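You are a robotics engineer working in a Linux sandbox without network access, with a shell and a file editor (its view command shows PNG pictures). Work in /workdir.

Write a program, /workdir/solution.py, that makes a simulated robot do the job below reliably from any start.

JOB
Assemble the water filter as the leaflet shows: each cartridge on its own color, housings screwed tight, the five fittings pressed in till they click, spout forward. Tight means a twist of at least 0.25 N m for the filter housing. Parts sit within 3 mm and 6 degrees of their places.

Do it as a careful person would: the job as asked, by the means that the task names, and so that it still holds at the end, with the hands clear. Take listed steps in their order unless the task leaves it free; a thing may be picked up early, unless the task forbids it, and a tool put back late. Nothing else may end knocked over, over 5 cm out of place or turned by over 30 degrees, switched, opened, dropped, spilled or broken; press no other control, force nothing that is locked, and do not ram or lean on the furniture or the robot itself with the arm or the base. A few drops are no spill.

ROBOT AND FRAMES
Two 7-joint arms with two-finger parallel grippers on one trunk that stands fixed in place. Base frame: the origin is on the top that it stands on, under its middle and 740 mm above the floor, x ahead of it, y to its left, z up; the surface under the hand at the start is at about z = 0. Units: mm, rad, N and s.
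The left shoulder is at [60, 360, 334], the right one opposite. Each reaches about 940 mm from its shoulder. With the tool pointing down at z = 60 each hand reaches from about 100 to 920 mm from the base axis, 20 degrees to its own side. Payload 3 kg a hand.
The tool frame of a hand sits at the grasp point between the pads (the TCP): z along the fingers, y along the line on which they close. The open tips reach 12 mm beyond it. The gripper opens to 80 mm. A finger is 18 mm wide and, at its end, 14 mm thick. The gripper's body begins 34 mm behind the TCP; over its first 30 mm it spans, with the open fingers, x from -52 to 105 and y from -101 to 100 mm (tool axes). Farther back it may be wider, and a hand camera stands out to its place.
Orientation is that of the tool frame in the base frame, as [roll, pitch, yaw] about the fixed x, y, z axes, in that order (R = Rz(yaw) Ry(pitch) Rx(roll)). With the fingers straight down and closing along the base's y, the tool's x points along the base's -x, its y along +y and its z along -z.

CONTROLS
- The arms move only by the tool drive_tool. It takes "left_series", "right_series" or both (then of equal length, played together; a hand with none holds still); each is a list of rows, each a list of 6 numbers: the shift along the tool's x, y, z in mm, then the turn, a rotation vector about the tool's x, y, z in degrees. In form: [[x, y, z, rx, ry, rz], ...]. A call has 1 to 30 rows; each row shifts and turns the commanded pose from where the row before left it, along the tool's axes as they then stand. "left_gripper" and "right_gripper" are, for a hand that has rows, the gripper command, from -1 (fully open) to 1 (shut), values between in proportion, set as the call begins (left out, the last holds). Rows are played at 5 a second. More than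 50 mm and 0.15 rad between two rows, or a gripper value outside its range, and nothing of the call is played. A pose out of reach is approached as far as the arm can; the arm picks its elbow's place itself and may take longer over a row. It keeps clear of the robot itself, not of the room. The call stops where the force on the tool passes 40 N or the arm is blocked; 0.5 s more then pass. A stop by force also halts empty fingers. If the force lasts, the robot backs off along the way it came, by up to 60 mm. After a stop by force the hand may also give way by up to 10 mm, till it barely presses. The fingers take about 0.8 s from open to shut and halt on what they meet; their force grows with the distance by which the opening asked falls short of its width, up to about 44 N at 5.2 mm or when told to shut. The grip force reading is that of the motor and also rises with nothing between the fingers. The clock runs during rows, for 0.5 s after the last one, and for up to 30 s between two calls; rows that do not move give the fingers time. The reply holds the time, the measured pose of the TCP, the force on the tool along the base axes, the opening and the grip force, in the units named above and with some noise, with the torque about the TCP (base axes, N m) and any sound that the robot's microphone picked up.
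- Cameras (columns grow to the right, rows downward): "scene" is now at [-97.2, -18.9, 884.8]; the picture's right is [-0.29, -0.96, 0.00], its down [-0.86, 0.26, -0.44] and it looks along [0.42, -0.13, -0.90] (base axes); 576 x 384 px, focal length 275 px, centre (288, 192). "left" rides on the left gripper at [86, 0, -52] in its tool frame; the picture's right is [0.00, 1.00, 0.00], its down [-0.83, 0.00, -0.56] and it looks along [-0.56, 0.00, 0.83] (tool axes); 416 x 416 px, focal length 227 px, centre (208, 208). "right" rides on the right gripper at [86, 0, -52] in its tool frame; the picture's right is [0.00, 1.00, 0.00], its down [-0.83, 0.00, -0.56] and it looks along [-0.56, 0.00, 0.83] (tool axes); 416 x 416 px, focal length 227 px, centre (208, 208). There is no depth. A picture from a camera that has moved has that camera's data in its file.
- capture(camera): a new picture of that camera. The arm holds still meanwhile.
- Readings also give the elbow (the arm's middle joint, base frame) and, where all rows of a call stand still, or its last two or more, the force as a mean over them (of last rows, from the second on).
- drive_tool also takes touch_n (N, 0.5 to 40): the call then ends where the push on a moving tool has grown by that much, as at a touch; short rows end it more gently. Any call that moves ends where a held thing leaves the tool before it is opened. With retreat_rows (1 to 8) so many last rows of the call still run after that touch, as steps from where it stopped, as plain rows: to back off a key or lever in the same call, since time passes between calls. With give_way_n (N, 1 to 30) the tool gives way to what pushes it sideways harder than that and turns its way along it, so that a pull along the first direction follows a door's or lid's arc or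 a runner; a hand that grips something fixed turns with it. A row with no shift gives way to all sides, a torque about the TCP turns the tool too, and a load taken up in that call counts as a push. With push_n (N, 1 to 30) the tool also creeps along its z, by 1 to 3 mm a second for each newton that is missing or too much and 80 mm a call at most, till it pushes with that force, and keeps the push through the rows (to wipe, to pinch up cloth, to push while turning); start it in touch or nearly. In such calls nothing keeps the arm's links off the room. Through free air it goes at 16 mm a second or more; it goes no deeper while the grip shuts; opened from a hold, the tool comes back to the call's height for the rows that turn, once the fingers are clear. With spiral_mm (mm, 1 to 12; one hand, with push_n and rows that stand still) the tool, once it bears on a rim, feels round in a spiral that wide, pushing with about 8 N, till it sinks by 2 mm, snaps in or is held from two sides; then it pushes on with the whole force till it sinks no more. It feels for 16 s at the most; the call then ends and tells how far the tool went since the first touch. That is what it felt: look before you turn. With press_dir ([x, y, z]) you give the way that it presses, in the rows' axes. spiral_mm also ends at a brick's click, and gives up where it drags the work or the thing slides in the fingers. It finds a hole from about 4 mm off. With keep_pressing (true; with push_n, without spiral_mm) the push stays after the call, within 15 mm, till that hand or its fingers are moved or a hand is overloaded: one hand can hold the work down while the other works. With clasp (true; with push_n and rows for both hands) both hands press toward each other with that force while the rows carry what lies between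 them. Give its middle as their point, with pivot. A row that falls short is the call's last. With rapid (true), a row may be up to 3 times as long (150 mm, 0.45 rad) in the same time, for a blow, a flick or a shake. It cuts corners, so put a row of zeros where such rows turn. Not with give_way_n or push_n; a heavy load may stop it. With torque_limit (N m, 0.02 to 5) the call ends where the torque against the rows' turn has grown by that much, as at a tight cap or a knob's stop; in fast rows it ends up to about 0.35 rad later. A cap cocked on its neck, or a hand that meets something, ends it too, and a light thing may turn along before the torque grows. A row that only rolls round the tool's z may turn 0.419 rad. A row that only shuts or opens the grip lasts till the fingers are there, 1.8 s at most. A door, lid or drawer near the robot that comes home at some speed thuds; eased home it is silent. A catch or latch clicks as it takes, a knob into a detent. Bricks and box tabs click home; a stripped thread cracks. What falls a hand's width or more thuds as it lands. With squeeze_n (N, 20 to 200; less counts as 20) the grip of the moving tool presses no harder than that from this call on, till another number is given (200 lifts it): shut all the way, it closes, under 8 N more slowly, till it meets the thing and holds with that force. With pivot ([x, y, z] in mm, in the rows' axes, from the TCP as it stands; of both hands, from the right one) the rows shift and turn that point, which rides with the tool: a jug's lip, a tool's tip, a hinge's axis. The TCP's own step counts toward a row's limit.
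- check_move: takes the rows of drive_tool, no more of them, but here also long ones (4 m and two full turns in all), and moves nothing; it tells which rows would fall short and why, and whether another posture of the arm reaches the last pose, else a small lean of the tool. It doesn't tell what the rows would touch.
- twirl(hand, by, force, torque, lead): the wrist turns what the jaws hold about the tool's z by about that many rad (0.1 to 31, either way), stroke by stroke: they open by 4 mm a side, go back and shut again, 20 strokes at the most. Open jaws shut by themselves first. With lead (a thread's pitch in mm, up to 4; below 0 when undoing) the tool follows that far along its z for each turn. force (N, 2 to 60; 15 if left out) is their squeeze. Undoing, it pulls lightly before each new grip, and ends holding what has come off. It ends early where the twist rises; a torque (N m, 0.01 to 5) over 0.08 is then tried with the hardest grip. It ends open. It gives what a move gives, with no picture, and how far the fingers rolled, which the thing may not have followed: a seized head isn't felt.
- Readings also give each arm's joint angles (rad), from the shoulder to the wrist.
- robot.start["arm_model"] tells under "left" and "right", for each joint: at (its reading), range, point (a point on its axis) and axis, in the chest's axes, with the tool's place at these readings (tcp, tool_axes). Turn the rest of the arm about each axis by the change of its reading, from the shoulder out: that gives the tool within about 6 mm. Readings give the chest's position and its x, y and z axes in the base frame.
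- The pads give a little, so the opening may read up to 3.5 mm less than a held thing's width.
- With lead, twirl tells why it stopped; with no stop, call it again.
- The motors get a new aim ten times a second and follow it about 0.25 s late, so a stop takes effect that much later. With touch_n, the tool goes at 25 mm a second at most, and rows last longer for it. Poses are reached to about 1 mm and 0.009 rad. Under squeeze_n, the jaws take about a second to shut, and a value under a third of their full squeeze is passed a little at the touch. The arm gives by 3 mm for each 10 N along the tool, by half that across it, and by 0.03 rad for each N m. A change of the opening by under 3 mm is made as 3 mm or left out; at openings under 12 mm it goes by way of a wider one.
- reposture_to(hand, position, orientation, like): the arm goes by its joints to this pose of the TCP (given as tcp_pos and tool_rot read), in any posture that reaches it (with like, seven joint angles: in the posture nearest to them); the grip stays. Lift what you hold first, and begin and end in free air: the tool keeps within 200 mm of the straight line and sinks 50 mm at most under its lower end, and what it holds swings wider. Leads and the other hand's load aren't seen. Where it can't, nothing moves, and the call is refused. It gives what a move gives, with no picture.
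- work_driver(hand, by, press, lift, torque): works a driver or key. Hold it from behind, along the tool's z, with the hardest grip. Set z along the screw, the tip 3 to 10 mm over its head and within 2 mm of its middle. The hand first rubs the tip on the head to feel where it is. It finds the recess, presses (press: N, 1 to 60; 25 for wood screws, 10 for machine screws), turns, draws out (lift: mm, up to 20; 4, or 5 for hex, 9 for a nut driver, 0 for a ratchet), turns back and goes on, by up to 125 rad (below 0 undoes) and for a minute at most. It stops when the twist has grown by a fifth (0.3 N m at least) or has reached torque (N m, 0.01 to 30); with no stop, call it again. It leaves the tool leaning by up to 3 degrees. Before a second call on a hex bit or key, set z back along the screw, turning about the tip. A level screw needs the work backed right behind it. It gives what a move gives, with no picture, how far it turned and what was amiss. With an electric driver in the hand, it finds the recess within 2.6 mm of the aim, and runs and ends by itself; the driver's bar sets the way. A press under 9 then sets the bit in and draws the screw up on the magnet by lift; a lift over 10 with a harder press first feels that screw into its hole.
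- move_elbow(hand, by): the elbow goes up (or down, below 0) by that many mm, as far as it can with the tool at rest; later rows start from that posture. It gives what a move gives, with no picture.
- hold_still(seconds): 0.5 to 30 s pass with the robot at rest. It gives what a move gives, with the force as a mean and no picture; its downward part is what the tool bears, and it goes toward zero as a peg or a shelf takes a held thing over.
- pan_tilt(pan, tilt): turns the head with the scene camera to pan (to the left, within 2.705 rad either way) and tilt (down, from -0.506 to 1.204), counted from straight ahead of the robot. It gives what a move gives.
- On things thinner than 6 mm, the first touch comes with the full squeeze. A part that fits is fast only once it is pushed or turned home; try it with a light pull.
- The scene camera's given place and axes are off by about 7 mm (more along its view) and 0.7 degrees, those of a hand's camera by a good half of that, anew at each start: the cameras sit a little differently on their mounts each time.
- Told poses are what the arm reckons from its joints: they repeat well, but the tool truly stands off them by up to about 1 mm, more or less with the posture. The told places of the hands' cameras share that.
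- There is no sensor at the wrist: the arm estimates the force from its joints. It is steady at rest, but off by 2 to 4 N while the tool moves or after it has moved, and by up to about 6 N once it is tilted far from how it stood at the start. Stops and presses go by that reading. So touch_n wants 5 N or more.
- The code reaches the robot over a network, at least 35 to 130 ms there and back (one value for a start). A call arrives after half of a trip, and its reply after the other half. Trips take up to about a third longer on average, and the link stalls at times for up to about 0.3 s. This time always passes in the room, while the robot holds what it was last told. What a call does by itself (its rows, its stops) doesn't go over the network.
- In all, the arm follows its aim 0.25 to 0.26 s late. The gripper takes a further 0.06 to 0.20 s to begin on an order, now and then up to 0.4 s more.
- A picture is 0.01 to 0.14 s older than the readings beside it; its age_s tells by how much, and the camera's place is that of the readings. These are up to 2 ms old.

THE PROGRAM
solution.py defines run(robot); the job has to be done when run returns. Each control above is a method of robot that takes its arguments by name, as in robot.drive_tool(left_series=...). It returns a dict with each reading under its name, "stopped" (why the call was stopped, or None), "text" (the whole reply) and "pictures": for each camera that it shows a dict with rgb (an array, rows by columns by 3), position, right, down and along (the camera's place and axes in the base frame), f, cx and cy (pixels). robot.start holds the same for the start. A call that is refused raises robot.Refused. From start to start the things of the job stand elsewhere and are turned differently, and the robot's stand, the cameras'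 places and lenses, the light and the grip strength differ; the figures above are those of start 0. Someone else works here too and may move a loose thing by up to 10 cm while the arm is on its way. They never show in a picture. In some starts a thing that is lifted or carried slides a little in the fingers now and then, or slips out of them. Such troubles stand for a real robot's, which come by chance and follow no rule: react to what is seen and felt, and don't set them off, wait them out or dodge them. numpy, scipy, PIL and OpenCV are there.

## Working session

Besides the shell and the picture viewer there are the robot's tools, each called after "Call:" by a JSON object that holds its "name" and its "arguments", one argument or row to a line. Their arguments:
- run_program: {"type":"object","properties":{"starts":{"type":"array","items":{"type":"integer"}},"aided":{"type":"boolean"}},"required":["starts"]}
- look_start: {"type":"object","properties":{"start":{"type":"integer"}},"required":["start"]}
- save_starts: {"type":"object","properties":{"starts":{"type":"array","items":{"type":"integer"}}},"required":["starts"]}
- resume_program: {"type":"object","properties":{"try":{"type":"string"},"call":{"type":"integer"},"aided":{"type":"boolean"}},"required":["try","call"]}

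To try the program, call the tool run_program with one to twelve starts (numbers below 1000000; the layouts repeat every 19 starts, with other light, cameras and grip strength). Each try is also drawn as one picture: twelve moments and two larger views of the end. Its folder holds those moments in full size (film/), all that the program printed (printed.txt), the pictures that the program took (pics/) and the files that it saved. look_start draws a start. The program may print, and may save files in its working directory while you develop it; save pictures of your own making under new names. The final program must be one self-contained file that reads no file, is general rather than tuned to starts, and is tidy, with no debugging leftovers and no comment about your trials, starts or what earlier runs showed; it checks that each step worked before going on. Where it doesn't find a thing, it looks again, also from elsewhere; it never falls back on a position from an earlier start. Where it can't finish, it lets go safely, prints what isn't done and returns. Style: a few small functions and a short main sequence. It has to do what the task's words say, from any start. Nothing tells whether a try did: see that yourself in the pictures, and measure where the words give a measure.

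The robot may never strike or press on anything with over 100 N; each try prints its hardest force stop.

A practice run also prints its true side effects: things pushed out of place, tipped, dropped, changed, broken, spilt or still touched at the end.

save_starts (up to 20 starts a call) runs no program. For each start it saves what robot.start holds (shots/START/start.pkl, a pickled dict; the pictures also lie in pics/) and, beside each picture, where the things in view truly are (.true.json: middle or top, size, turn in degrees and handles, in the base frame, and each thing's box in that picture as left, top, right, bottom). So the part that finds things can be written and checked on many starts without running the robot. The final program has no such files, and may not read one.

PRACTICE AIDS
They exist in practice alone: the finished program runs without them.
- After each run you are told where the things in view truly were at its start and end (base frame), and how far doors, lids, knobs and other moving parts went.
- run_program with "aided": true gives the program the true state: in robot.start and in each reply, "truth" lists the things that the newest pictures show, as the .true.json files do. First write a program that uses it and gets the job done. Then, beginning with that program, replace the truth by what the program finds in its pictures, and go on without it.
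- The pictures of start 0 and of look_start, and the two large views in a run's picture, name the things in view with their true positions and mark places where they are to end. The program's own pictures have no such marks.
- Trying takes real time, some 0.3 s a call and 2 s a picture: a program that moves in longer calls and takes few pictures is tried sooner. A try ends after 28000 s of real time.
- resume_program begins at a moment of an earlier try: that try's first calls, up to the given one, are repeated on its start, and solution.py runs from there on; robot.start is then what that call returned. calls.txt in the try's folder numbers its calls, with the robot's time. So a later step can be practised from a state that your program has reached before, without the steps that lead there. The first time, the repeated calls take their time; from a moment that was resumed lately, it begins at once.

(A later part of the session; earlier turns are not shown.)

```bash
cd /workdir; cat src/e_robot.py src/f_plan.py
```

```text
# ---------------------------------------------------------------- moving the arms

class Thing:
    def __init__(self, name, model, pose=None):
        self.name, self.model, self.pose = name, model, pose
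        self.fast = False                       # felt to be home on the filter base

    def middle(self):
        return apply(self.pose, self.model.middle[None])[0]


class Cell:
    """The robot with its latest readings, and everything that is known to stand around it."""

    def __init__(self, robot):
        self.robot, self.reply, self.clicks = robot, robot.start, 0
        self.arms = [Arm(self, side) for side in ("left", "right")]
        self.all = [Thing("pole", POLE, shift())] + [Thing("pedestal", PEDESTAL, shift(60, y)) for y in (360, -360)]
        self.base, self.peg_board = Thing("filter base", BASE), Thing("peg board", PEG_BOARD)

    @property
    def things(self):
        """The things whose places are known."""
        return [thing for thing in self.all if thing.pose is not None]

    @contextlib.contextmanager
    def supposing(self, poses):
        """Take things to be at other poses for a while."""
        real = {thing: thing.pose for thing in poses}
        try:
            for thing, pose in poses.items():
                thing.pose = pose
            yield
        finally:
            for thing, pose in real.items():
                thing.pose = pose

    def seat(self, part):
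        return self.base.pose @ part.place

    def place_base(self, pose):
        """Take the filter base to stand at this pose, with all that is fast on it."""
        self.base.pose = pose
        for part in (thing for thing in self.all if thing.fast):
            part.pose = self.seat(part)

    def peg_holes(self):
        return [self.peg_board.pose @ shift(*at, BAR_TOP - STEM) for at in PEG_HOLES]

    def call(self, control, **arguments):
        try:
            self.reply = getattr(self.robot, control)(**arguments)
        except self.robot.Refused as refusal:
            raise Refusal(f"{control} was refused: {refusal}")
        self.clicks += any(sound in self.reply["text"] for sound in ("snap", "click"))
        for arm in (arm for arm in self.arms if arm.held):
            arm.held.pose = arm.pose @ arm.in_hand
            if arm.read("opening") < 1 or "left the tool" in self.reply["text"]:
                arm.drop()
                raise Setback("it slipped out of the fingers")
        return self.reply

    def distance(self, balls, skip=()):
        """How far each ball is from the table and the things on it."""
        skip = list(skip) + [arm.held for arm in self.arms]
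        gaps = [t.model.distance(t.pose, balls) for t in self.things if t not in skip]
        return np.min(gaps + [balls[..., 2] - balls[..., 3]], 0)


def ball_gap(a, b):
    return (norm(a[..., :, None, :3] - b[..., None, :, :3]) - a[..., :, None, 3] - b[..., None, :, 3]).min((-1, -2))


def straight(a, b, step=20.0, angle=0.1):
    """Poses along the straight line from a to b, a itself left out."""
    d = difference(a, b)
    n = int(max(norm(d[:3]) / step, norm(d[3:]) / angle)) + 1
    return [a @ small_motion(d * i / n) for i in range(1, n + 1)]


class Arm:
    def __init__(self, cell, side):
        self.cell, self.side, self.kin = cell, side, Kinematics(side)
        self.camera_error = np.zeros(6)
        self.held, self.in_hand = None, None    # the part in the hand, and its pose in the tool's frame
        self.ceiling = 0.0                      # the height from which the hand last came down

    def read(self, name):
        return np.array(self.cell.reply[f"{self.side}_{name}"], float)

    @property
    def q(self):
        return self.read("joint angles")

    @property
    def pose(self):
        T = shift(*self.read("tcp_pos"))
        T[:3, :3] = Rotation.from_euler("xyz", self.read("tool_rot")).as_matrix()
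        return T

    @property
    def other(self):
        return next(arm for arm in self.cell.arms if arm is not self)

    def outline(self):
        hand = hand_balls(self.read("opening"))
        return np.vstack([hand, move_balls(self.in_hand, self.held.kind.balls)]) if self.held else hand

    def room(self, q, hand, other_q=PARKED, skip=()):
        """The free room round the links and round the hand, for each posture."""
        links, hand = self.kin.balls(q, hand)
        fixed = np.vstack(self.other.kin.balls(other_q, PALM_BALLS[::4]))
        ends = np.concatenate([links[..., 14:, :], hand[..., ::3, :]], -2)
        robot = np.minimum(np.minimum(ball_gap(links, fixed), ball_gap(ends, fixed) - 20), ball_gap(ends, links[..., :7, :]) - 15)
        return np.minimum(self.cell.distance(links[..., 3:, :], skip).min(-1), robot), self.cell.distance(hand, skip).min(-1)

    def way_is_free(self, a, b, hand):
        """Whether the joints can go straight from a to b. The room asked for grows away from the two ends."""
        way = np.linspace(a, b, int(effort(a, b) / 0.04) + 3)
        tcp = self.kin.tool(way)[:, :3, 3]
        room = np.minimum(*self.room(way, hand, self.other.q))
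        needed = np.minimum(*(room[end] + np.maximum(norm(tcp - tcp[end]) - 30, 0) / 12 for end in (0, -1)))
        return (room > np.minimum(needed, 26) - 4).all()

    def way_out(self, q, hand):
        """Postures that lead from q up into the open, in growing steps."""
        way = [q]
        for step in (0.02, 0.03, 0.05, 0.07, 0.1, 0.15, 0.2):
            near = np.clip(way[-1] + RNG.normal(0, step, (80, 7)), JOINT_LOW + 0.11, JOINT_HIGH - 0.11)
            room = np.minimum(*self.room(near, hand, self.other.q))
            way.append(near[(room + self.kin.tool(near)[:, 2, 3] / 10 - 3 * strain(near)).argmax()])
        return way[1:]

    def route(self, goal):
        """Postures to pass through on a free way to the goal, short and low if possible."""
        hand = self.outline()
        if self.way_is_free(self.q, goal, hand):
            return [goal]
        for scatter in (0.2, 0.3, 0.3, 0.6):
            ends = np.array([self.q, goal, PARKED] + self.way_out(self.q, hand) + self.way_out(goal, hand))
            blends = ends[RNG.integers(len(ends), size=(400, 2))].mean(1) + RNG.normal(0, scatter, (400, 7))
            blends = blends[(np.minimum(*self.room(blends, hand, self.other.q)) > 28) & (joint_room(blends) > 0.15)]
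            nodes = np.vstack([ends, blends[np.argsort(self.kin.tool(blends)[:, 2, 3] + RNG.uniform(0, 600, len(blends)))[:50]]])
            toll = 0.3 + 2 * ramp(self.kin.tool(nodes)[:, 2, 3], 300, 900)
            cost = effort(nodes[:, None], nodes) + toll[:, None] + toll
            path = cheapest_path(cost, lambda a, b: cost[a, b] * self.way_is_free(nodes[a], nodes[b], hand), 400)
            if path:
                return nodes[path[1:]]
        raise Setback("there is no free way for the arm")

    def reposture(self, q):
        """Take a posture close by, by the joints or else by the tool's rows. Returns False if the arm was stopped."""
        poses = self.kin.tool(np.linspace(self.q, q, 4))
        try:
            return not self.cell.call("reposture_to", hand=self.side, position=poses[-1, :3, 3].tolist(), like=q.tolist(),
                                      orientation=Rotation.from_matrix(poses[-1, :3, :3]).as_euler("xyz").tolist())["stopped"]
        except Refusal:
            return all(self.slide(pose, touch_n=15) for pose in poses[1:])

    def swing(self, goal):
        """Move the joints straight to a posture, in short legs: on a long one the robot may choose a way of its own.

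        Returns False if the arm has strayed from that line.
        """
        way = np.linspace(self.q, goal, int(effort(self.q, goal) / (0.45 if self.held else 0.9)) + 2)
        for before, q in zip(way, way[1:]):
            if not self.reposture(q):
                self.reposture(before)
                raise Setback("the arm was stopped on its way")
            links = self.kin.balls(np.array([self.q, q]), PALM_BALLS)[0]
            if norm(links[0] - links[1])[2:].max() > 90:
                return False
        return True

    def travel(self, goal):
        """Go to a posture through free air, with the other arm parked."""
        self.ceiling = 0.0
        if goal is not PARKED and effort(self.other.q, PARKED) > 0.4:
            self.other.travel(PARKED)
        for _ in range(3):
            if all(self.swing(q) for q in self.route(goal)):
                return
        raise Setback("the arm does not take the planned posture")

    def rows(self, rows, opening=None, **options):
        if opening is not None:
            options[f"{self.side}_gripper"] = float(1 - opening / 40)
        return self.cell.call("drive_tool", **{f"{self.side}_series": np.asarray(rows, float).tolist()}, **options)

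    def slide(self, goal, step=25.0, **options):
        """Move the tool along a straight line. Returns False if it was stopped on the way or fell short."""
        poses = [self.pose] + straight(self.pose, goal, step)
        rows = [difference(a, b) / (1, 1, 1, DEG, DEG, DEG) for a, b in zip(poses, poses[1:])]
        stopped = any(self.rows(rows[i:i + 30], **options)["stopped"] for i in range(0, len(rows), 30))
        return not stopped and norm(self.pose[:3, 3] - goal[:3, 3]) < 18

    def grip(self, opening, **options):
        self.rows(np.zeros((2, 6)), opening, **options)
        return self.read("opening")

    def carry(self, part, in_hand):
        self.held, self.in_hand, part.pose = part, in_hand, self.pose @ in_hand

    def drop(self):
        """Take the held part to lie under where it was last."""
        part, self.held = self.held, None
        spot = part.middle()[:2]
        part.pose = part.model.set_down(np.eye(4), np.r_[spot, floor_under(spot[None], self.cell.things)])

    def let_go(self, opening):
        self.held = None
        self.grip(opening)

    def capture(self):
        return View(self.cell.robot.capture(camera=self.side)["pictures"][self.side], self)


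# ---------------------------------------------------------------- planning how a part gets to its seat

Grip = namedtuple("Grip", "frame width play cost upright")   # upright: fit for putting the part onto a peg or into a hole
Hold = namedtuple("Hold", "cost arm grip tool rise q")       # q: the posture at rise mm above the tool's pose
Stop = namedtuple("Stop", "pose cost fixture")               # fixture: the thing that takes the part, if it is not set down
TIP_ROOM, LAST_RESORT = 2.0, 2.0


def tip_reach(tilt):
    """How far the finger tips reach below the TCP when the hand leans about its closing line."""
    return 12 * abs(np.cos(tilt)) + 9 * abs(np.sin(tilt))


def side_grips(width, height, tilts, cost=0.0, upright=True, lying=np.inf, top=np.inf, frame=np.eye(4), play=10):
    """Grips across a part at a height, with the hand leaning from the part's axis by the tilts, to either side.

    lying is the height of the axis when the part lies, top the part's length: with them the grips are
    moved so that the tips clear the table when the part lies or stands on its head.
    """
    grips = []
    for tilt in sorted({sign * t * DEG for t in tilts for sign in (1, -1)}):
        aside = max(tip_reach(np.pi / 2 - tilt) + TIP_ROOM - lying, 0) * (abs(tilt) > 35 * DEG)
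        z = min(height, top - tip_reach(tilt) - TIP_ROOM) if abs(tilt) > 115 * DEG else height
        grips.append(Grip(frame @ shift(np.sign(tilt) * aside, 0, z) @ turn("y", tilt) @ DOWN, width, play,
                          cost + 0.5 * min(abs(tilt), 1.5), upright and abs(tilt) < 80 * DEG))
    return grips


def end_grips(model, lying, rolls=(0,)):
    """Grips from end to end of a lying fitting."""
    return [Grip(shift(z=model.middle[2]) @ turn("z", roll) @ shift(max(tip_reach(tilt) + TIP_ROOM + 1 - lying, 0)) @ turn("z", tilt)
                 @ turn("x", flip) @ turn("y", -np.pi / 2), model.high[2], 10, LAST_RESORT, False)
            for roll in rolls for flip in (np.pi / 2, -np.pi / 2) for tilt in np.radians((-40, -20, 0, 20, 40))]


def pinches(part, floor):
    """Grips from any side on a small part as it lies, good enough to get it out of a tight spot."""
    body = apply(part.pose, np.vstack([move_balls(p.frame, ball_grid([0], [0], p.half[2] * spread(5), 0))[:, :3] for p in part.model.hull]))
    grips = []
    for yaw in circle(24):
        across = shift(*np.median(body, 0)[:2]) @ turn("z", yaw)
        points = apply(inv(across) @ part.pose, part.model.points)
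        low, high = points[:, 1].min(), points[:, 1].max()
        for tilt, raised in itertools.product(np.radians((-30, 0, 30)), (0, 4, 9)):
            tool = across @ shift(0, (low + high) / 2, floor + tip_reach(tilt) + TIP_ROOM + raised) @ turn("y", tilt) @ DOWN
            grips.append(Grip(inv(part.pose) @ tool, high - low, 6, 2 * LAST_RESORT + raised / 2 + (high - low) / 10, False))
    return grips


def fitting_grips(model, lying, head, neck):
    """The grips of a round fitting; head and neck are each a width and a height."""
    return (side_grips(*head, ANY_TILT, lying=lying, top=model.high[2])
            + side_grips(*neck, (60, 75, 90, 110, 130), LAST_RESORT, False, lying) + end_grips(model, lying))


def ring_grips():
    """Grips on a ring's wall, and by its faces for when it stands on edge."""
    wall = [grip for tilt in (0, 15, 35) for side in (1, -1)
            for grip in side_grips(5, tip_reach(tilt * DEG) + 1, [tilt], tilt / 20, frame=shift(y=26.9 * side), play=7)]
    return wall + [Grip(shift(0, 31 * side, 2.5) @ turn("x", side * np.pi / 2), 5, 8, LAST_RESORT, False) for side in (1, -1)]


class Kind:
    """How a kind of part is handled.

    stops are the leans at which it may be set down, each with its risk; above is how high over its seat
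    the hand takes it before it is screwed on or let go, and rim how much higher it may get caught.
    """

    def __init__(self, model, grips, stops, above=0.0, rim=STEM, reversible=False):
        self.model, self.above, self.rim, self.balls = model, above, rim, body_balls(model)
        self.stops = [(turn("x", angle * DEG), risk) for angle, risk in stops.items()]
        self.grips = grips + [grip._replace(play=5, cost=grip.cost + LAST_RESORT) for grip in grips]
        self.symmetries = turn("z", circle(24 if model.round else 1))
        if reversible:
            self.symmetries = np.vstack([self.symmetries, shift(z=model.high[2]) @ turn("x", np.pi) @ self.symmetries])


ANY_TILT = (0, 10, 20, 32, 45, 60, 75, 90, 110, 135, 149)
RING_KIND = Kind(RING, ring_grips(), {0: 0, 60: 3}, 17.5, 0)
HOUSING_KIND = Kind(HOUSING, side_grips(35, 103, [0]) + side_grips(35, 105, (25, 45, 55), 1.0, False) + side_grips(35, 101, (75, 90), 1.0, False)
                    + side_grips(56, 79, (45, 55), 0, False) + side_grips(56, 70, (70, 90), 0, False, 11)
                    + side_grips(56, 25, (110,), 0, False, 11) + side_grips(56, 9, [130], 0, False), {0: 0, 90: 1}, 6, 3.3)
CARTRIDGE_KINDS = {paint: Kind(model, side_grips(37.3, 63, (0, 15, 30)) + side_grips(37.3, 63, (45, 60, 75, 90), upright=False),
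                               {0: 0, 90: 1}, 0, PEG_TOP - BASE_TOP, True) for paint, model in CARTRIDGES.items()}
GAUGE_KIND = Kind(GAUGE, fitting_grips(GAUGE, 19, (37.7, 30), (37.7, 20)), {55: 0, 90: 1, 103: 2})
KNOB_KIND = Kind(KNOB, fitting_grips(KNOB, 14.6, (29.2, 26), (29.2, 15)), {90: 0, 104: 1})
STOPPER_KIND = Kind(STOPPER, fitting_grips(STOPPER, 9, (21.7, 28), (18, 14)), {82: 0, 104: 1})
ELBOW_KIND = Kind(ELBOW, [grip for a in (np.pi / 2, -np.pi / 2)
                          for grip in side_grips(34.2, 30.5, ANY_TILT, lying=9, top=39.8, frame=shift(8.1) @ turn("z", a))]
                  + [grip for a in (0, np.pi) for grip in side_grips(18, 30.5, (45, 60, 90), LAST_RESORT, lying=9, frame=turn("z", a))]
                  + [grip for a in circle(12) for grip in side_grips(18, 11, (65, 90, 115), LAST_RESORT, False, 9, frame=turn("z", a))]
                  + end_grips(ELBOW, 9, circle(12)), {90: 0, 270: 0, 104: 1, 256: 1})
SPOUT_KIND = Kind(SPOUT, side_grips(8.6, 94, (0, 15, 30), frame=turn("z", np.pi)) + side_grips(8.6, 94, (0, 15, 30), 1.8)
                  + [grip for a in (np.pi / 2, -np.pi / 2)
                     for grip in side_grips(60.6, 85, (0, 45, 60, 75, 90), 1.2, lying=5, frame=shift(-26) @ turn("z", a))],
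                  {90: 3, 270: 3})


class Part(Thing):
    def __init__(self, name, kind, place):
        super().__init__(name, kind.model)
        self.kind, self.place = kind, place     # place: its seat in the frame of the filter base
        self.done = False                       # also seen to be home
        self.tried = []                         # the tool poses at which it was handled so far

    def tries(self, tool):
        return sum(norm(difference(tool, earlier) / (15, 15, 15, 0.3, 0.3, 0.3)) < 1 for earlier in self.tried)


def way_down(arm, part, grip, pose, tool, q):
    """From how high the hand comes down to a tool pose, its posture up there, and the links' least room on the way."""
    hand, rises = hand_balls(grip.width + grip.play), np.arange(20, 175, 12)
    balls = move_balls(shift(z=rises) @ tool, np.vstack([hand, move_balls(inv(grip.frame), part.kind.balls)]))
    gaps = arm.cell.distance(balls, [part])
    gaps[:, :len(hand)] = np.minimum(gaps[:, :len(hand)], part.model.distance(pose, balls[:, :len(hand)]))
    count = ((gaps.min(1) > 15) & (rises > 40)).argmax() + 1
    if count == 1 or gaps[:count, :len(hand)].min() < 0.3:
        return 0, q, 0
    way = arm.kin.follow(q, shift(z=rises[:count]) @ tool)
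    return (rises[count - 1], way[-1], arm.room(way, hand[:1], skip=[part])[0].min()) if len(way) == count else (0, q, 0)


def find_hold(arm, part, grip, pose):
    """The best way for an arm to come straight down to a grip on the part at this pose, or None."""
    cell, hand = arm.cell, hand_balls(grip.width + grip.play)
    tools = pose @ part.kind.symmetries @ grip.frame
    tools = tools[(lean(tools) > 95 * DEG) & (move_balls(tools, hand) @ (0, 0, 1, -1) > 0.5).all(-1)]
    if not len(tools) or norm(pose[:3, 3] - arm.kin.shoulder[:3, 3]) > 950:
        return None
    balls = move_balls(shift(z=np.array([0, 6, 20, 45])[:, None]) @ tools, hand)
    room = cell.distance(balls, [part]).min(-1)
    free = (room.min(0) > 0.3) & (part.model.distance(pose, balls).min((0, 2)) > 0.3)
    options = []
    for tool, gap in zip(tools[free], room[1:, free].min(0)):
        if part.tries(tool) < 2:
            q = arm.kin.postures(tool, 0.09)
            cost = strain(q) + 3 * ramp(gap, 8, 0) + 3 * part.tries(tool)
            options += [(cost[i], tool, q[i]) for i in np.argsort(cost)[:24:3]]
    options = sorted(options, key=lambda option: option[0])[:60]
    if not options:
        return None
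    room = arm.room(np.array([q for _, _, q in options]), hand[:1], skip=[part])[0]
    options = [(cost + 2 * ramp(gap, 35, 10), tool, q) for (cost, tool, q), gap in zip(options, room) if gap > 10]
    for cost, tool, q in sorted(options, key=lambda option: option[0])[:6]:
        rise, q, gap = way_down(arm, part, grip, pose, tool, q)
        if gap > 10:
            return Hold(cost + strain(q) / 2 + 6 * ramp(gap, 28, 12), arm, grip, tool, rise, q)
    return None


def free_spots(cell, part, count=14):
    """Level spots with room for the part and for a hand, as (x, y, z) with a cost each."""
    spots = np.mgrid[110:720:10, -590:600:10].reshape(2, -1).T + (0, cell.base.pose[1, 3])
    floor = floor_under(spots, cell.things).reshape(61, -1)
    steps = cv2.morphologyEx(floor, cv2.MORPH_GRADIENT, np.ones((3, 3))) > 1
    low, tall = ((cell.distance(np.c_[spots, np.full((len(spots), 2), (z, 0))], [part]) < gap).reshape(floor.shape) for z, gap in ((16, 4.5), (80, 9)))
    low[-1] = low[:, 0] = low[:, -1] = True
    level, room, hand_room = (10 * cv2.distanceTransform(np.uint8(~mask), cv2.DIST_L2, 5).ravel() for mask in (steps, low, tall))
    cost = 2 * ramp(room - part.model.radius, 70, 15) + 3 * ramp(hand_room, 190, 80) + norm(spots - cell.base.pose[:2, 3]) / 400
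    cost += sum(2 * ramp(norm(spots - arm.kin.shoulder[:2, 3]), 330, 200) for arm in cell.arms)
    cost[(level < 0.8 * part.model.radius + 8) | (room < part.model.radius + 15)] = np.inf
    found = []
    while len(found) < count and np.isfinite(cost.min()):
        best = cost.argmin()
        found.append((np.r_[spots[best], floor.flat[best]], cost[best]))
        cost[norm(spots - spots[best]) < 70] = np.inf
    return found


def stopovers(cell, part, turns):
    """Where the part can be left to be gripped anew: on free spots in these turns, and a fitting also in the peg board."""
    stops = [Stop(pose, cost + risk, None) for spot, cost in free_spots(cell, part) for rest, risk in turns for pose in
             part.model.set_down(turn("z", circle(1 if part.model.round and rest[2, 2] > 0.99 else 8)) @ rest, spot)]
    for hole in cell.peg_holes() if part.model in FITTINGS else []:
        if cell.distance(move_balls(hole, ball_grid([0], [0], [25], 5)), [part, cell.peg_board]) > 15:
            stops += [Stop(hole @ turn("z", a), 1.5, cell.peg_board) for a in circle(1 if part.model.round else 12)]
    return stops


def first_move(cell, part, stops, grips, exits=None):
    """The first move on the cheapest way from stops[0] to stops[1]: the holds at its two ends, and the stop that it leads to.

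    The graph's nodes are the stops and the ways of holding the part; each hold is an edge between the two.
    With exits, the way may end at any of the further stops, at those costs.
    """
    poses, n, holds = np.array([stop.pose for stop in stops]), len(stops), {}
    holders = [(arm, grip) for arm in cell.arms for grip in grips]
    risks, fixtures = np.array([stop.cost for stop in stops]), np.array([stop.fixture is not None for stop in stops])
    floors = floor_under(poses[:, :2, 3], cell.things) * ~fixtures

    def true_cost(a, b):
        i, j = min(a, b), max(a, b)
        if j < n:
            return exits[j - 2]
        if (i, j) not in holds:
            holds[i, j] = find_hold(holders[j - n][0], part, holders[j - n][1], poses[i])
        return 2 + holds[i, j].cost + (holds[i, j].grip.cost + risks[i]) / 2 if holds[i, j] else 0

    cost = np.zeros((n + len(holders),) * 2)
    for j, (arm, grip) in enumerate(holders, n):
        if grip.cost < LAST_RESORT or true_cost(0, j):
            up = np.einsum("pi,sij->psj", poses[:, 2], part.kind.symmetries @ grip.frame)
            hand = hand_balls(grip.width + grip.play)
            lowest = (up[..., :3] @ hand[:, :3].T + up[..., 3:] - hand[:, 3]).min(-1)
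            away = norm(poses[:, :2, 3] - arm.kin.shoulder[:2, 3])
            possible = ((lowest > floors[:, None]) & (up[..., 2] < -0.1)).any(1) & (away < 850) & (grip.upright | ~fixtures)
            cost[:n, j] = possible * (3 + (grip.cost + risks) / 2 + ramp(np.abs(away - 520), 120, 300))
            cost[0, j], cost[1, j] = true_cost(0, j), exits is None and cost[1, j] and true_cost(1, j)
    if exits is not None:
        cost[1, 2:n] = exits
    path = cheapest_path(cost, true_cost, 800)
    if not path:
        raise Setback("no way of gripping it was found")
    return holds[0, path[1]], holds[path[2], path[1]], stops[path[2]]


def plan(cell, part):
    """The next move that takes the part toward its seat."""
    ends = [Stop(part.pose, 0, None), Stop(shift(z=part.kind.above) @ cell.seat(part), 0, cell.base)]
    return first_move(cell, part, ends + stopovers(cell, part, part.kind.stops), part.kind.grips)


def plan_aside(cell, part, space):
    """A move that takes the part out of a space (given as balls) to a free place."""
    stops = stopovers(cell, part, part.kind.stops if part.model in (SPOUT, RING) else [(shift(*-part.pose[:3, 3]) @ part.pose, 0)])
    gaps = np.array([part.model.distance(stop.pose, space).min() for stop in stops])
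    floor = apply(part.pose, part.model.points)[:, 2].min()
    grips = part.kind.grips + (pinches(part, floor) if part.model.radius < 29 else [])
    return first_move(cell, part, [Stop(part.pose, 0, None)] * 2 + stops, grips, (gaps > 12) * (0.1 + 4 * ramp(gaps, 40, 12)))


def space_of(hold):
    """Balls round the arm and the hand as they come down to a hold."""
    links, hand = hold.arm.kin.balls(hold.q, hand_balls(hold.grip.width + hold.grip.play))
    return np.vstack([np.vstack([links, hand]) - (0, 0, drop, 0) for drop in np.linspace(0, hold.rise, 4)])
```

```bash
cd /workdir; cat src/g_look.py src/h_handle.py src/i_main.py
```

```text
# ---------------------------------------------------------------- finding things

FOUND = 0.2         # the least match at which a thing counts as seen


def camera_pose(point, yaw, slant, distance):
    """The tool pose from which the hand's camera looks at a point, at a slant from the vertical."""
    return shift(*point) @ turn("z", yaw) @ turn("y", np.pi - slant) @ turn("z", np.pi / 2) @ shift(z=-distance) @ inv(CAMERA_MOUNT)


def take_picture(cell, choices):
    """Take a picture from the best of some (cost, arm, tool pose) that is free and in reach."""
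    options = []
    for cost, arm, tool in sorted(choices, key=lambda choice: choice[0])[:150]:
        q = arm.kin.postures(tool, 0.15)
        costs = cost + strain(q) + effort(q, arm.q) / 2 + (effort(arm.other.q, PARKED) > 0.4)
        options += [(costs[i], arm, q[i]) for i in np.argsort(costs)[:12:4]]
    free = (option for option in sorted(options, key=lambda option: option[0]) if min(option[1].room(option[2], option[1].outline())) > 22)
    for _, arm, q in itertools.islice(free, 0, 16, 4):
        with contextlib.suppress(Setback):
            arm.travel(q)
            return arm.capture()
    raise Setback("there is no free place to look from")


def look(cell, thing, distance, slants, arms=None):
    """Pictures of a thing from different sides, one for each slant (in degrees)."""
    point, views = thing.middle(), []
    for wanted in slants:
        choices = []
        for yaw, off, further in itertools.product(circle(12), (0, -15, -30), (0, 60)):
            tool = camera_pose(point, yaw, (wanted + off) * DEG, distance + further)
            if cell.distance(move_balls(tool, PALM_BALLS[::3])).min() > 22:
                ray = (tool @ CAMERA_MOUNT)[:3, 3] - point
                sight = cell.distance(np.c_[point + np.linspace(0.07, 1, 24)[:, None] * ray, np.zeros(24)], [thing]).min()
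                alike = sum(ramp(-ray @ view.camera[:3, 2] / norm(ray), 0.5, 1) for view in views)
                choices += [(5 * ramp(sight, 10, -2) + 6 * alike - off / 12 + further / 60, arm, tool) for arm in arms or cell.arms]
        views.append(take_picture(cell, choices))
    return views


def survey(cell):
    """Pictures of the whole table from high up."""
    views = []
    for arm in sorted(cell.arms, key=lambda arm: -effort(arm.q, PARKED)):
        for y in np.sign(arm.kin.shoulder[1, 3]) * np.array([80, 300, 520]):
            choices = [(abs(yaw) + up / 50, arm, camera_pose((415, y, 0), yaw, 13 * DEG, 480 + up)) for yaw in (0, -0.5, 0.5) for up in (0, 50)]
            views.append(take_picture(cell, choices))
    return views


def best_place(cell, thing, views, extent=None):
    """How well and where the pictures show a thing: near its last place or, with extent, anywhere that far round it."""
    model = thing.model
    others = [other for other in cell.things if other is not thing and not (thing is cell.base and other.fast)]
    centre = thing.middle() if thing.pose is not None else np.array([390, 0 if cell.base.pose is None else cell.base.pose[1, 3]])
    best = (0, None)
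    if isinstance(thing, Part):
        places = [cell.seat(thing)] + (cell.peg_holes() if model in FITTINGS else [])
        places = [place for place in places if (extent or norm(place[:2, 3] - centre[:2]) < model.radius)
                  and overlap(model, place, [other for other in others if isinstance(other, Part)]) < 3]
        if places:
            score, pose = search_at(model, views, others, places)
            best = (score + 0.2 * (score > FOUND / 2) * (thing.fast or (model is SPOUT and score > FOUND)), pose)
    if extent:
        return search(model, views, others, centre, extent, best)
    return search_near(model, views, others, centre, higher(best, polish(model, thing.pose, views, others, 4)))


def refit(cell, thing, views, play, pivot=None, reaches=(5, 3, 1.5, 1)):
    """Fit a thing to new pictures, from its known pose on. Returns how well it matches before and after, and the pose."""
    others = [other for other in neighbours(thing.model, thing.pose, cell.things) if other is not thing]
    pose = fit(thing.model, thing.pose, views, reaches, play, pivot, others)
    return [match(thing.model, p[None], views, others=others)[0, 0] for p in (thing.pose, pose)], pose


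def follow_base(cell, views):
    """The filter base is light: take note if the pictures show that it has shifted."""
    (before, after), pose = refit(cell, cell.base, views, FLAT, reaches=(10, 5, 2.5, 2))
    if after > max(before + 0.03, FOUND / 2.5) and norm(apply(pose, BASE.points) - apply(cell.base.pose, BASE.points)).max() > 3:
        cell.place_base(pose)


def locate(cell, part):
    """Find a part anew and closely: where it was, else round about, else anywhere on the table."""
    radius = part.model.radius
    for extent in (None, (170, 170), (400, 1200)):
        if extent and (part.pose is not None or extent[0] > 200):
            views = look(cell, part, 330 + radius, (20, 20)) if extent[0] < 200 else survey(cell)
            score, pose = best_place(cell, part, views, extent)
            if score < FOUND:
                continue
            part.pose = pose
        if part.pose is not None:
            views = look(cell, part, 125 + 1.2 * radius, (50, 50, 25)[:3 if part.model in FITTINGS else 2])
            if norm(part.pose[:2, 3] - cell.seat(part)[:2, 3]) < 20:
                follow_base(cell, views)
            score, pose = best_place(cell, part, views)
            if score > FOUND:
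                part.pose = squared(part.model, pose)
                return
    raise Setback("it was not found")


def squared(model, pose):
    """The same pose of a round model, turned about its axis so that its y is level."""
    return pose @ turn("z", np.arctan2(pose[2, 1], pose[2, 0])) if model.round and np.sin(lean(pose)) > 0.05 else pose


def heading_error(cell, part):
    return 0.0 if part.model.round else heading(inv(cell.seat(part)) @ part.pose)


def in_seat(cell, part):
    """Whether a part stands in its seat, though perhaps not yet home."""
    T = inv(cell.seat(part)) @ part.pose
    x, y, z = apply(T, part.model.middle[None])[0] - apply(turn("z", heading(T)), part.model.middle[None])[0]
    upright = lean(T) < 8 * DEG or (part.model in CARTRIDGES.values() and lean(T) > 172 * DEG)
    return upright and np.hypot(x, y) < 6 and z < 4 + part.kind.rim / 2 + 6 * (part.model is HOUSING)


def find_parts(cell, views):
    """Find all the parts that are still loose, the big ones first."""
    loose = [thing for thing in cell.all if isinstance(thing, Part) and not thing.fast]
    for part in loose:
        part.pose = None
    for part in sorted(loose, key=lambda part: -part.model.radius * (part.model is not SPOUT)):
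        score, pose = best_place(cell, part, views, (330, 640))
        part.pose = pose if score > FOUND else None


def look_over(cell):
    """Look at the whole table again: at the base with what is on it, at the peg board and at the loose parts."""
    views = survey(cell)
    for thing in (cell.base, cell.peg_board):
        score, pose = best_place(cell, thing, views, (130, 130))
        thing.pose = pose if score > FOUND / 2 else thing.pose
    cell.place_base(cell.base.pose)
    find_parts(cell, views)


def take_stock(cell, parts):
    """Find everything on the table, and calibrate the hands' cameras on the filter base."""
    unseen = Thing("unseen things", Model([box((150, 760), (-700, 700), (0, 140)), box((480, 760), (-450, 450), (0, 262))]))
    furniture = [cell.base, cell.peg_board, Thing("rib board", RIB_BOARD), Thing("leaflet", LEAFLET)]
    cell.all += [unseen] + furniture + parts
    with cell.supposing({unseen: shift()}):
        views = survey(cell)
    for thing in furniture:
        score, thing.pose = best_place(cell, thing, views, (330, 640))
        if score < FOUND:
            raise Setback(f"the {thing.name} was not found")
        if thing is cell.base:
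            with cell.supposing({unseen: shift()}):
                close = [view for arm in cell.arms for view in look(cell, thing, 260, (40, 40, 40), [arm])]
            thing.pose = fit(BASE, thing.pose, views + close, (10, 6, 3, 2, 1, 1), FLAT, arms=cell.arms)
            for view in views:
                view.mask_hand()
    find_parts(cell, views)


# ---------------------------------------------------------------- handling the parts

TWIST = 0.38        # N m, well over what counts as tight


def raised(pose, height):
    return shift(z=height) @ pose


def sighted(cell, thing, view, play):
    """The motion that takes a thing from its known pose to where this hand's camera sees it."""
    (_, score), pose = refit(cell, thing, [view], play)
    if score < FOUND / 2.5 or norm(pose[:3, 3] - thing.pose[:3, 3]) > 8:
        raise Setback(f"the {thing.name} is not where it was")
    return pose @ inv(thing.pose)


def hover(hold):
    """Bring the hand to above a hold, and take a picture from there."""
    hold.arm.travel(hold.q)
    return hold.arm.capture()


def lower(arm, goal, gentle=8.0):
    """Go straight down to a pose, the last stretch slowly, and stop at a touch. Returns the height still to go."""
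    arm.ceiling = max(arm.ceiling, arm.pose[2, 3])
    over = raised(goal, max(arm.pose[2, 3] - goal[2, 3] - 5, gentle))
    if arm.slide(over, touch_n=15) and arm.slide(raised(goal, gentle), touch_n=12):
        arm.slide(goal, 1.5, touch_n=7)
    return arm.pose[2, 3] - goal[2, 3]


def lift(arm):
    """Go straight up to where the hand came down from."""
    if arm.ceiling > arm.pose[2, 3] + 2 and not arm.slide(raised(arm.pose, arm.ceiling - arm.pose[2, 3]), 15):
        raise Setback("the hand could not be lifted")


def push(arm, force, **options):
    arm.rows(np.zeros((8, 6)), push_n=force, press_dir=(-arm.pose[2, :3]).tolist(), **options)


@contextlib.contextmanager
def holding(cell, part, hold):
    """Come down on a part and grip it; afterwards, whatever happens, let go of it and draw the hand up."""
    arm, grip = hold.arm, hold.grip
    opening, deeper = min(grip.width + grip.play, 80), 4 * (part.model is RING)
    part.tried.append(hold.tool)
    try:
        arm.grip(opening)
        tool = sighted(cell, part, hover(hold), (30, 30, 0, 0, 0, 0)) @ hold.tool
        if lower(arm, raised(tool, -deeper), 8 + deeper) > 3 + deeper:
            raise Setback("the hand met something on its way down")
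        if not 1.5 < arm.grip(0) < opening - 2 or (grip.cost < 2 * LAST_RESORT and abs(arm.read("opening") - grip.width) > 5):
            raise Setback("the fingers did not close on it")
        arm.carry(part, shift(*difference(arm.pose, tool)[:3] * (1, 0, 1)) @ inv(grip.frame))
        yield
    except Setback:
        if arm.held:
            lower(arm, raised(arm.pose, -arm.pose[2, 3]))
        raise
    finally:
        arm.let_go(opening)
        lift(arm)


def check_grip(cell, arm, view):
    """See how the held part sits in the fingers now."""
    part = arm.held
    (before, after), pose = refit(cell, part, [view], (3, 0, 3, 0, 0.05, 0), arm.pose)
    if after > before + 0.1 and part.model.radius > 30:
        part.pose = pose
    if part.model is SPOUT:
        part.pose = refit(cell, part, [view], (0, 0, 0, 0, 0, 0.2), part.pose)[1]
    arm.carry(part, inv(arm.pose) @ part.pose)


def guide_in(arm, part, tool, force):
    """Lower a part onto its peg or into its hole; if it meets the rim, feel round for the way in."""
    rim, clicks = part.kind.rim, arm.cell.clicks
    if lower(arm, raised(tool, -3), rim + 9) - 3 > rim / 2 or part.model is HOUSING:
        push(arm, force, spiral_mm=5)
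    if arm.pose[2, 3] - tool[2, 3] > max(rim / 2 + 2, 7) and arm.cell.clicks == clicks:
        raise Setback("it did not go in")


def screw_tight(cell, arm):
    """Screw the held housing down. Returns whether it got tight."""
    for _ in range(3):
        reply = cell.call("twirl", hand=arm.side, by=14, force=30, torque=TWIST, lead=2)
        if "rose to the torque" in reply["text"]:
            return True
    return False


def fasten(cell, arm, part, clicks):
    """Screw or press home a part that is held in its seat. clicks: how many had been heard before it got there."""
    if part.model is HOUSING:
        part.fast = screw_tight(cell, arm)
    elif part.model in FITTINGS:
        for force in (22, 30):
            if cell.clicks == clicks:
                push(arm, force)
        part.fast = cell.clicks > clicks
    else:
        push(arm, 28)
        part.fast = True


def put(cell, part, hold, stop):
    """Take the held part to a stop, and set it down or fit it there."""
    arm = hold.arm
    lift(arm)
    view, clicks = hover(hold), cell.clicks
    check_grip(cell, arm, view)
    tool = hold.tool @ inv(hold.grip.frame) @ inv(arm.in_hand)
    if stop.fixture:
        tool = sighted(cell, stop.fixture, view, (30, 30, 0, 0, 0, 0.03)) @ tool
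    if not stop.fixture or part.model is RING:
        if lower(arm, raised(tool, -7), 14) > 35:
            raise Setback("something is in the way where it is to go")
    elif stop.fixture is cell.base:
        guide_in(arm, part, tool, 10 if part.model is HOUSING else 20)
        fasten(cell, arm, part, clicks)
    else:
        guide_in(arm, part, tool, 8)
    if stop.fixture is cell.base:
        arm.carry(part, inv(arm.pose) @ cell.seat(part))


def move(cell, part, start, end, stop):
    """Take a part from where it is to a stop; if that goes wrong, put it back."""
    in_hole = any(norm(hole[:3, 3] - part.pose[:3, 3]) < 6 for hole in cell.peg_holes())
    origin, part.fast = Stop(part.pose, 0, cell.peg_board if in_hole else None), False
    with holding(cell, part, start):
        try:
            put(cell, part, end, stop)
        except Setback:
            if start.arm.held:
                part.tried.append(end.tool)
                put(cell, part, start, origin)
                start.arm.held = None
            raise


def refasten(cell, part):
    """Grip a part that is in its seat, turn it to its heading, and screw or press it home."""
    holds = [find_hold(arm, part, grip, part.pose) for arm in cell.arms for grip in part.kind.grips if grip.upright]
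    if not any(holds):
        raise Setback("no way of gripping it in its seat was found")
    hold = min(filter(None, holds), key=lambda hold: hold.cost + hold.grip.cost)
    seat, arm, clicks = cell.seat(part), hold.arm, cell.clicks
    twist = seat @ turn("z", -heading_error(cell, part)) @ inv(seat)
    with holding(cell, part, hold):
        if not part.model.round:
            arm.slide(twist @ arm.pose, torque_limit=0.5)
        if not part.fast:
            fasten(cell, arm, part, clicks)


# ---------------------------------------------------------------- the job

def leaflet_steps():
    """The parts, step by step as the leaflet has them."""
    def fitting(name, kind, port, turned=0):
        return Part(name, kind, shift(*PORTS[port], PORT_TOP - STEM) @ turn("z", turned * DEG))

    cartridges = {"white": "sediment cartridge", "black": "carbon cartridge", "green": "mineral cartridge"}
    return [[Part("seal ring", RING_KIND, shift(*at, BASE_TOP)) for at in NECKS.values()],
            [Part(name, CARTRIDGE_KINDS[paint], shift(*NECKS[paint], BASE_TOP)) for paint, name in cartridges.items()],
            [Part("filter housing", HOUSING_KIND, shift(*at, 44.5)) for at in NECKS.values()],
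            [fitting("inlet elbow", ELBOW_KIND, "blue", 90), fitting("pressure gauge", GAUGE_KIND, "brass"),
             fitting("flush stopper", STOPPER_KIND, "red"), fitting("tap knob", KNOB_KIND, "black")],
            [fitting("filter spout", SPOUT_KIND, "white")]]


def next_move(cell, part):
    """The part to move next for this one's sake, and the move: its own plan if there is one, else a move that makes room."""
    with contextlib.suppress(Setback):
        return part, plan(cell, part)
    for other in sorted(neighbours(part.model, part.pose, cell.things, 130), key=lambda thing: -thing.model.radius):
        if isinstance(other, Part) and other is not part and not other.fast:
            with contextlib.suppress(Setback):
                with cell.supposing({other: None}):
                    start, end, _ = plan(cell, part)
                locate(cell, other)
                return other, plan_aside(cell, other, np.vstack([space_of(start), space_of(end)]))
    return part, plan_aside(cell, part, np.r_[part.middle(), 40][None])


def fit_part(cell, part):
    """Look at a part and do the next thing that it needs, until it is seen in its seat and was felt to be fast."""
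    for _ in range(6):
        locate(cell, part)
        if part.fast and not in_seat(cell, part):       # the base may have been moved along with it
            look_over(cell)
            locate(cell, part)
        if not in_seat(cell, part):
            mover, plan_of_move = next_move(cell, part)
            move(cell, mover, *plan_of_move)
        elif part.model is not RING and (not part.fast or abs(heading_error(cell, part)) > 4 * DEG):
            refasten(cell, part)
        else:
            part.done, part.fast, part.pose = True, True, cell.seat(part)
            return


def free_hemmed_in(cell, earlier, step):
    """Move those of a step's parts off the filter base that could not be gripped once the earlier ones stand on it."""
    space = np.vstack([move_balls(cell.seat(part), part.kind.balls) for part in earlier]) + (0, 0, 0, 70)
    for part in step:
        if part.pose is not None and part.model.distance(part.pose, space).min() < 0:
            with cell.supposing({other: cell.seat(other) for other in earlier}):
                free = any(find_hold(arm, part, grip, part.pose) for grip in part.kind.grips for arm in cell.arms)
            if not free:
                with contextlib.suppress(Setback):
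                    locate(cell, part)
                    move(cell, part, *plan_aside(cell, part, space))


def do_step(cell, step):
    """Fit the parts of one step, in several rounds; after a setback, the table is looked over anew."""
    for part in step * 6:
        try:
            if not part.done:
                fit_part(cell, part)
        except Setback as setback:
            print(f"{part.name}: {setback}")
            with contextlib.suppress(Setback):
                look_over(cell)
    if not all(part.done for part in step):
        raise Setback("a step of the leaflet could not be finished")


def run(robot):
    cell, steps = Cell(robot), leaflet_steps()
    parts = sum(steps, [])
    try:
        take_stock(cell, parts)
        for number, step in enumerate(steps, 1):
            if step[0].model is not RING and number < len(steps):
                free_hemmed_in(cell, sum(steps[:number], []), steps[number])
            do_step(cell, step)
    except Setback as setback:
        print(f"Stopped: {setback}")
    for arm in cell.arms:
        with contextlib.suppress(Setback):
            arm.travel(PARKED)
    left = [part.name for part in parts if not part.done]
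    print("Not done: " + ", ".join(left) if left else "The water filter is assembled.")
```

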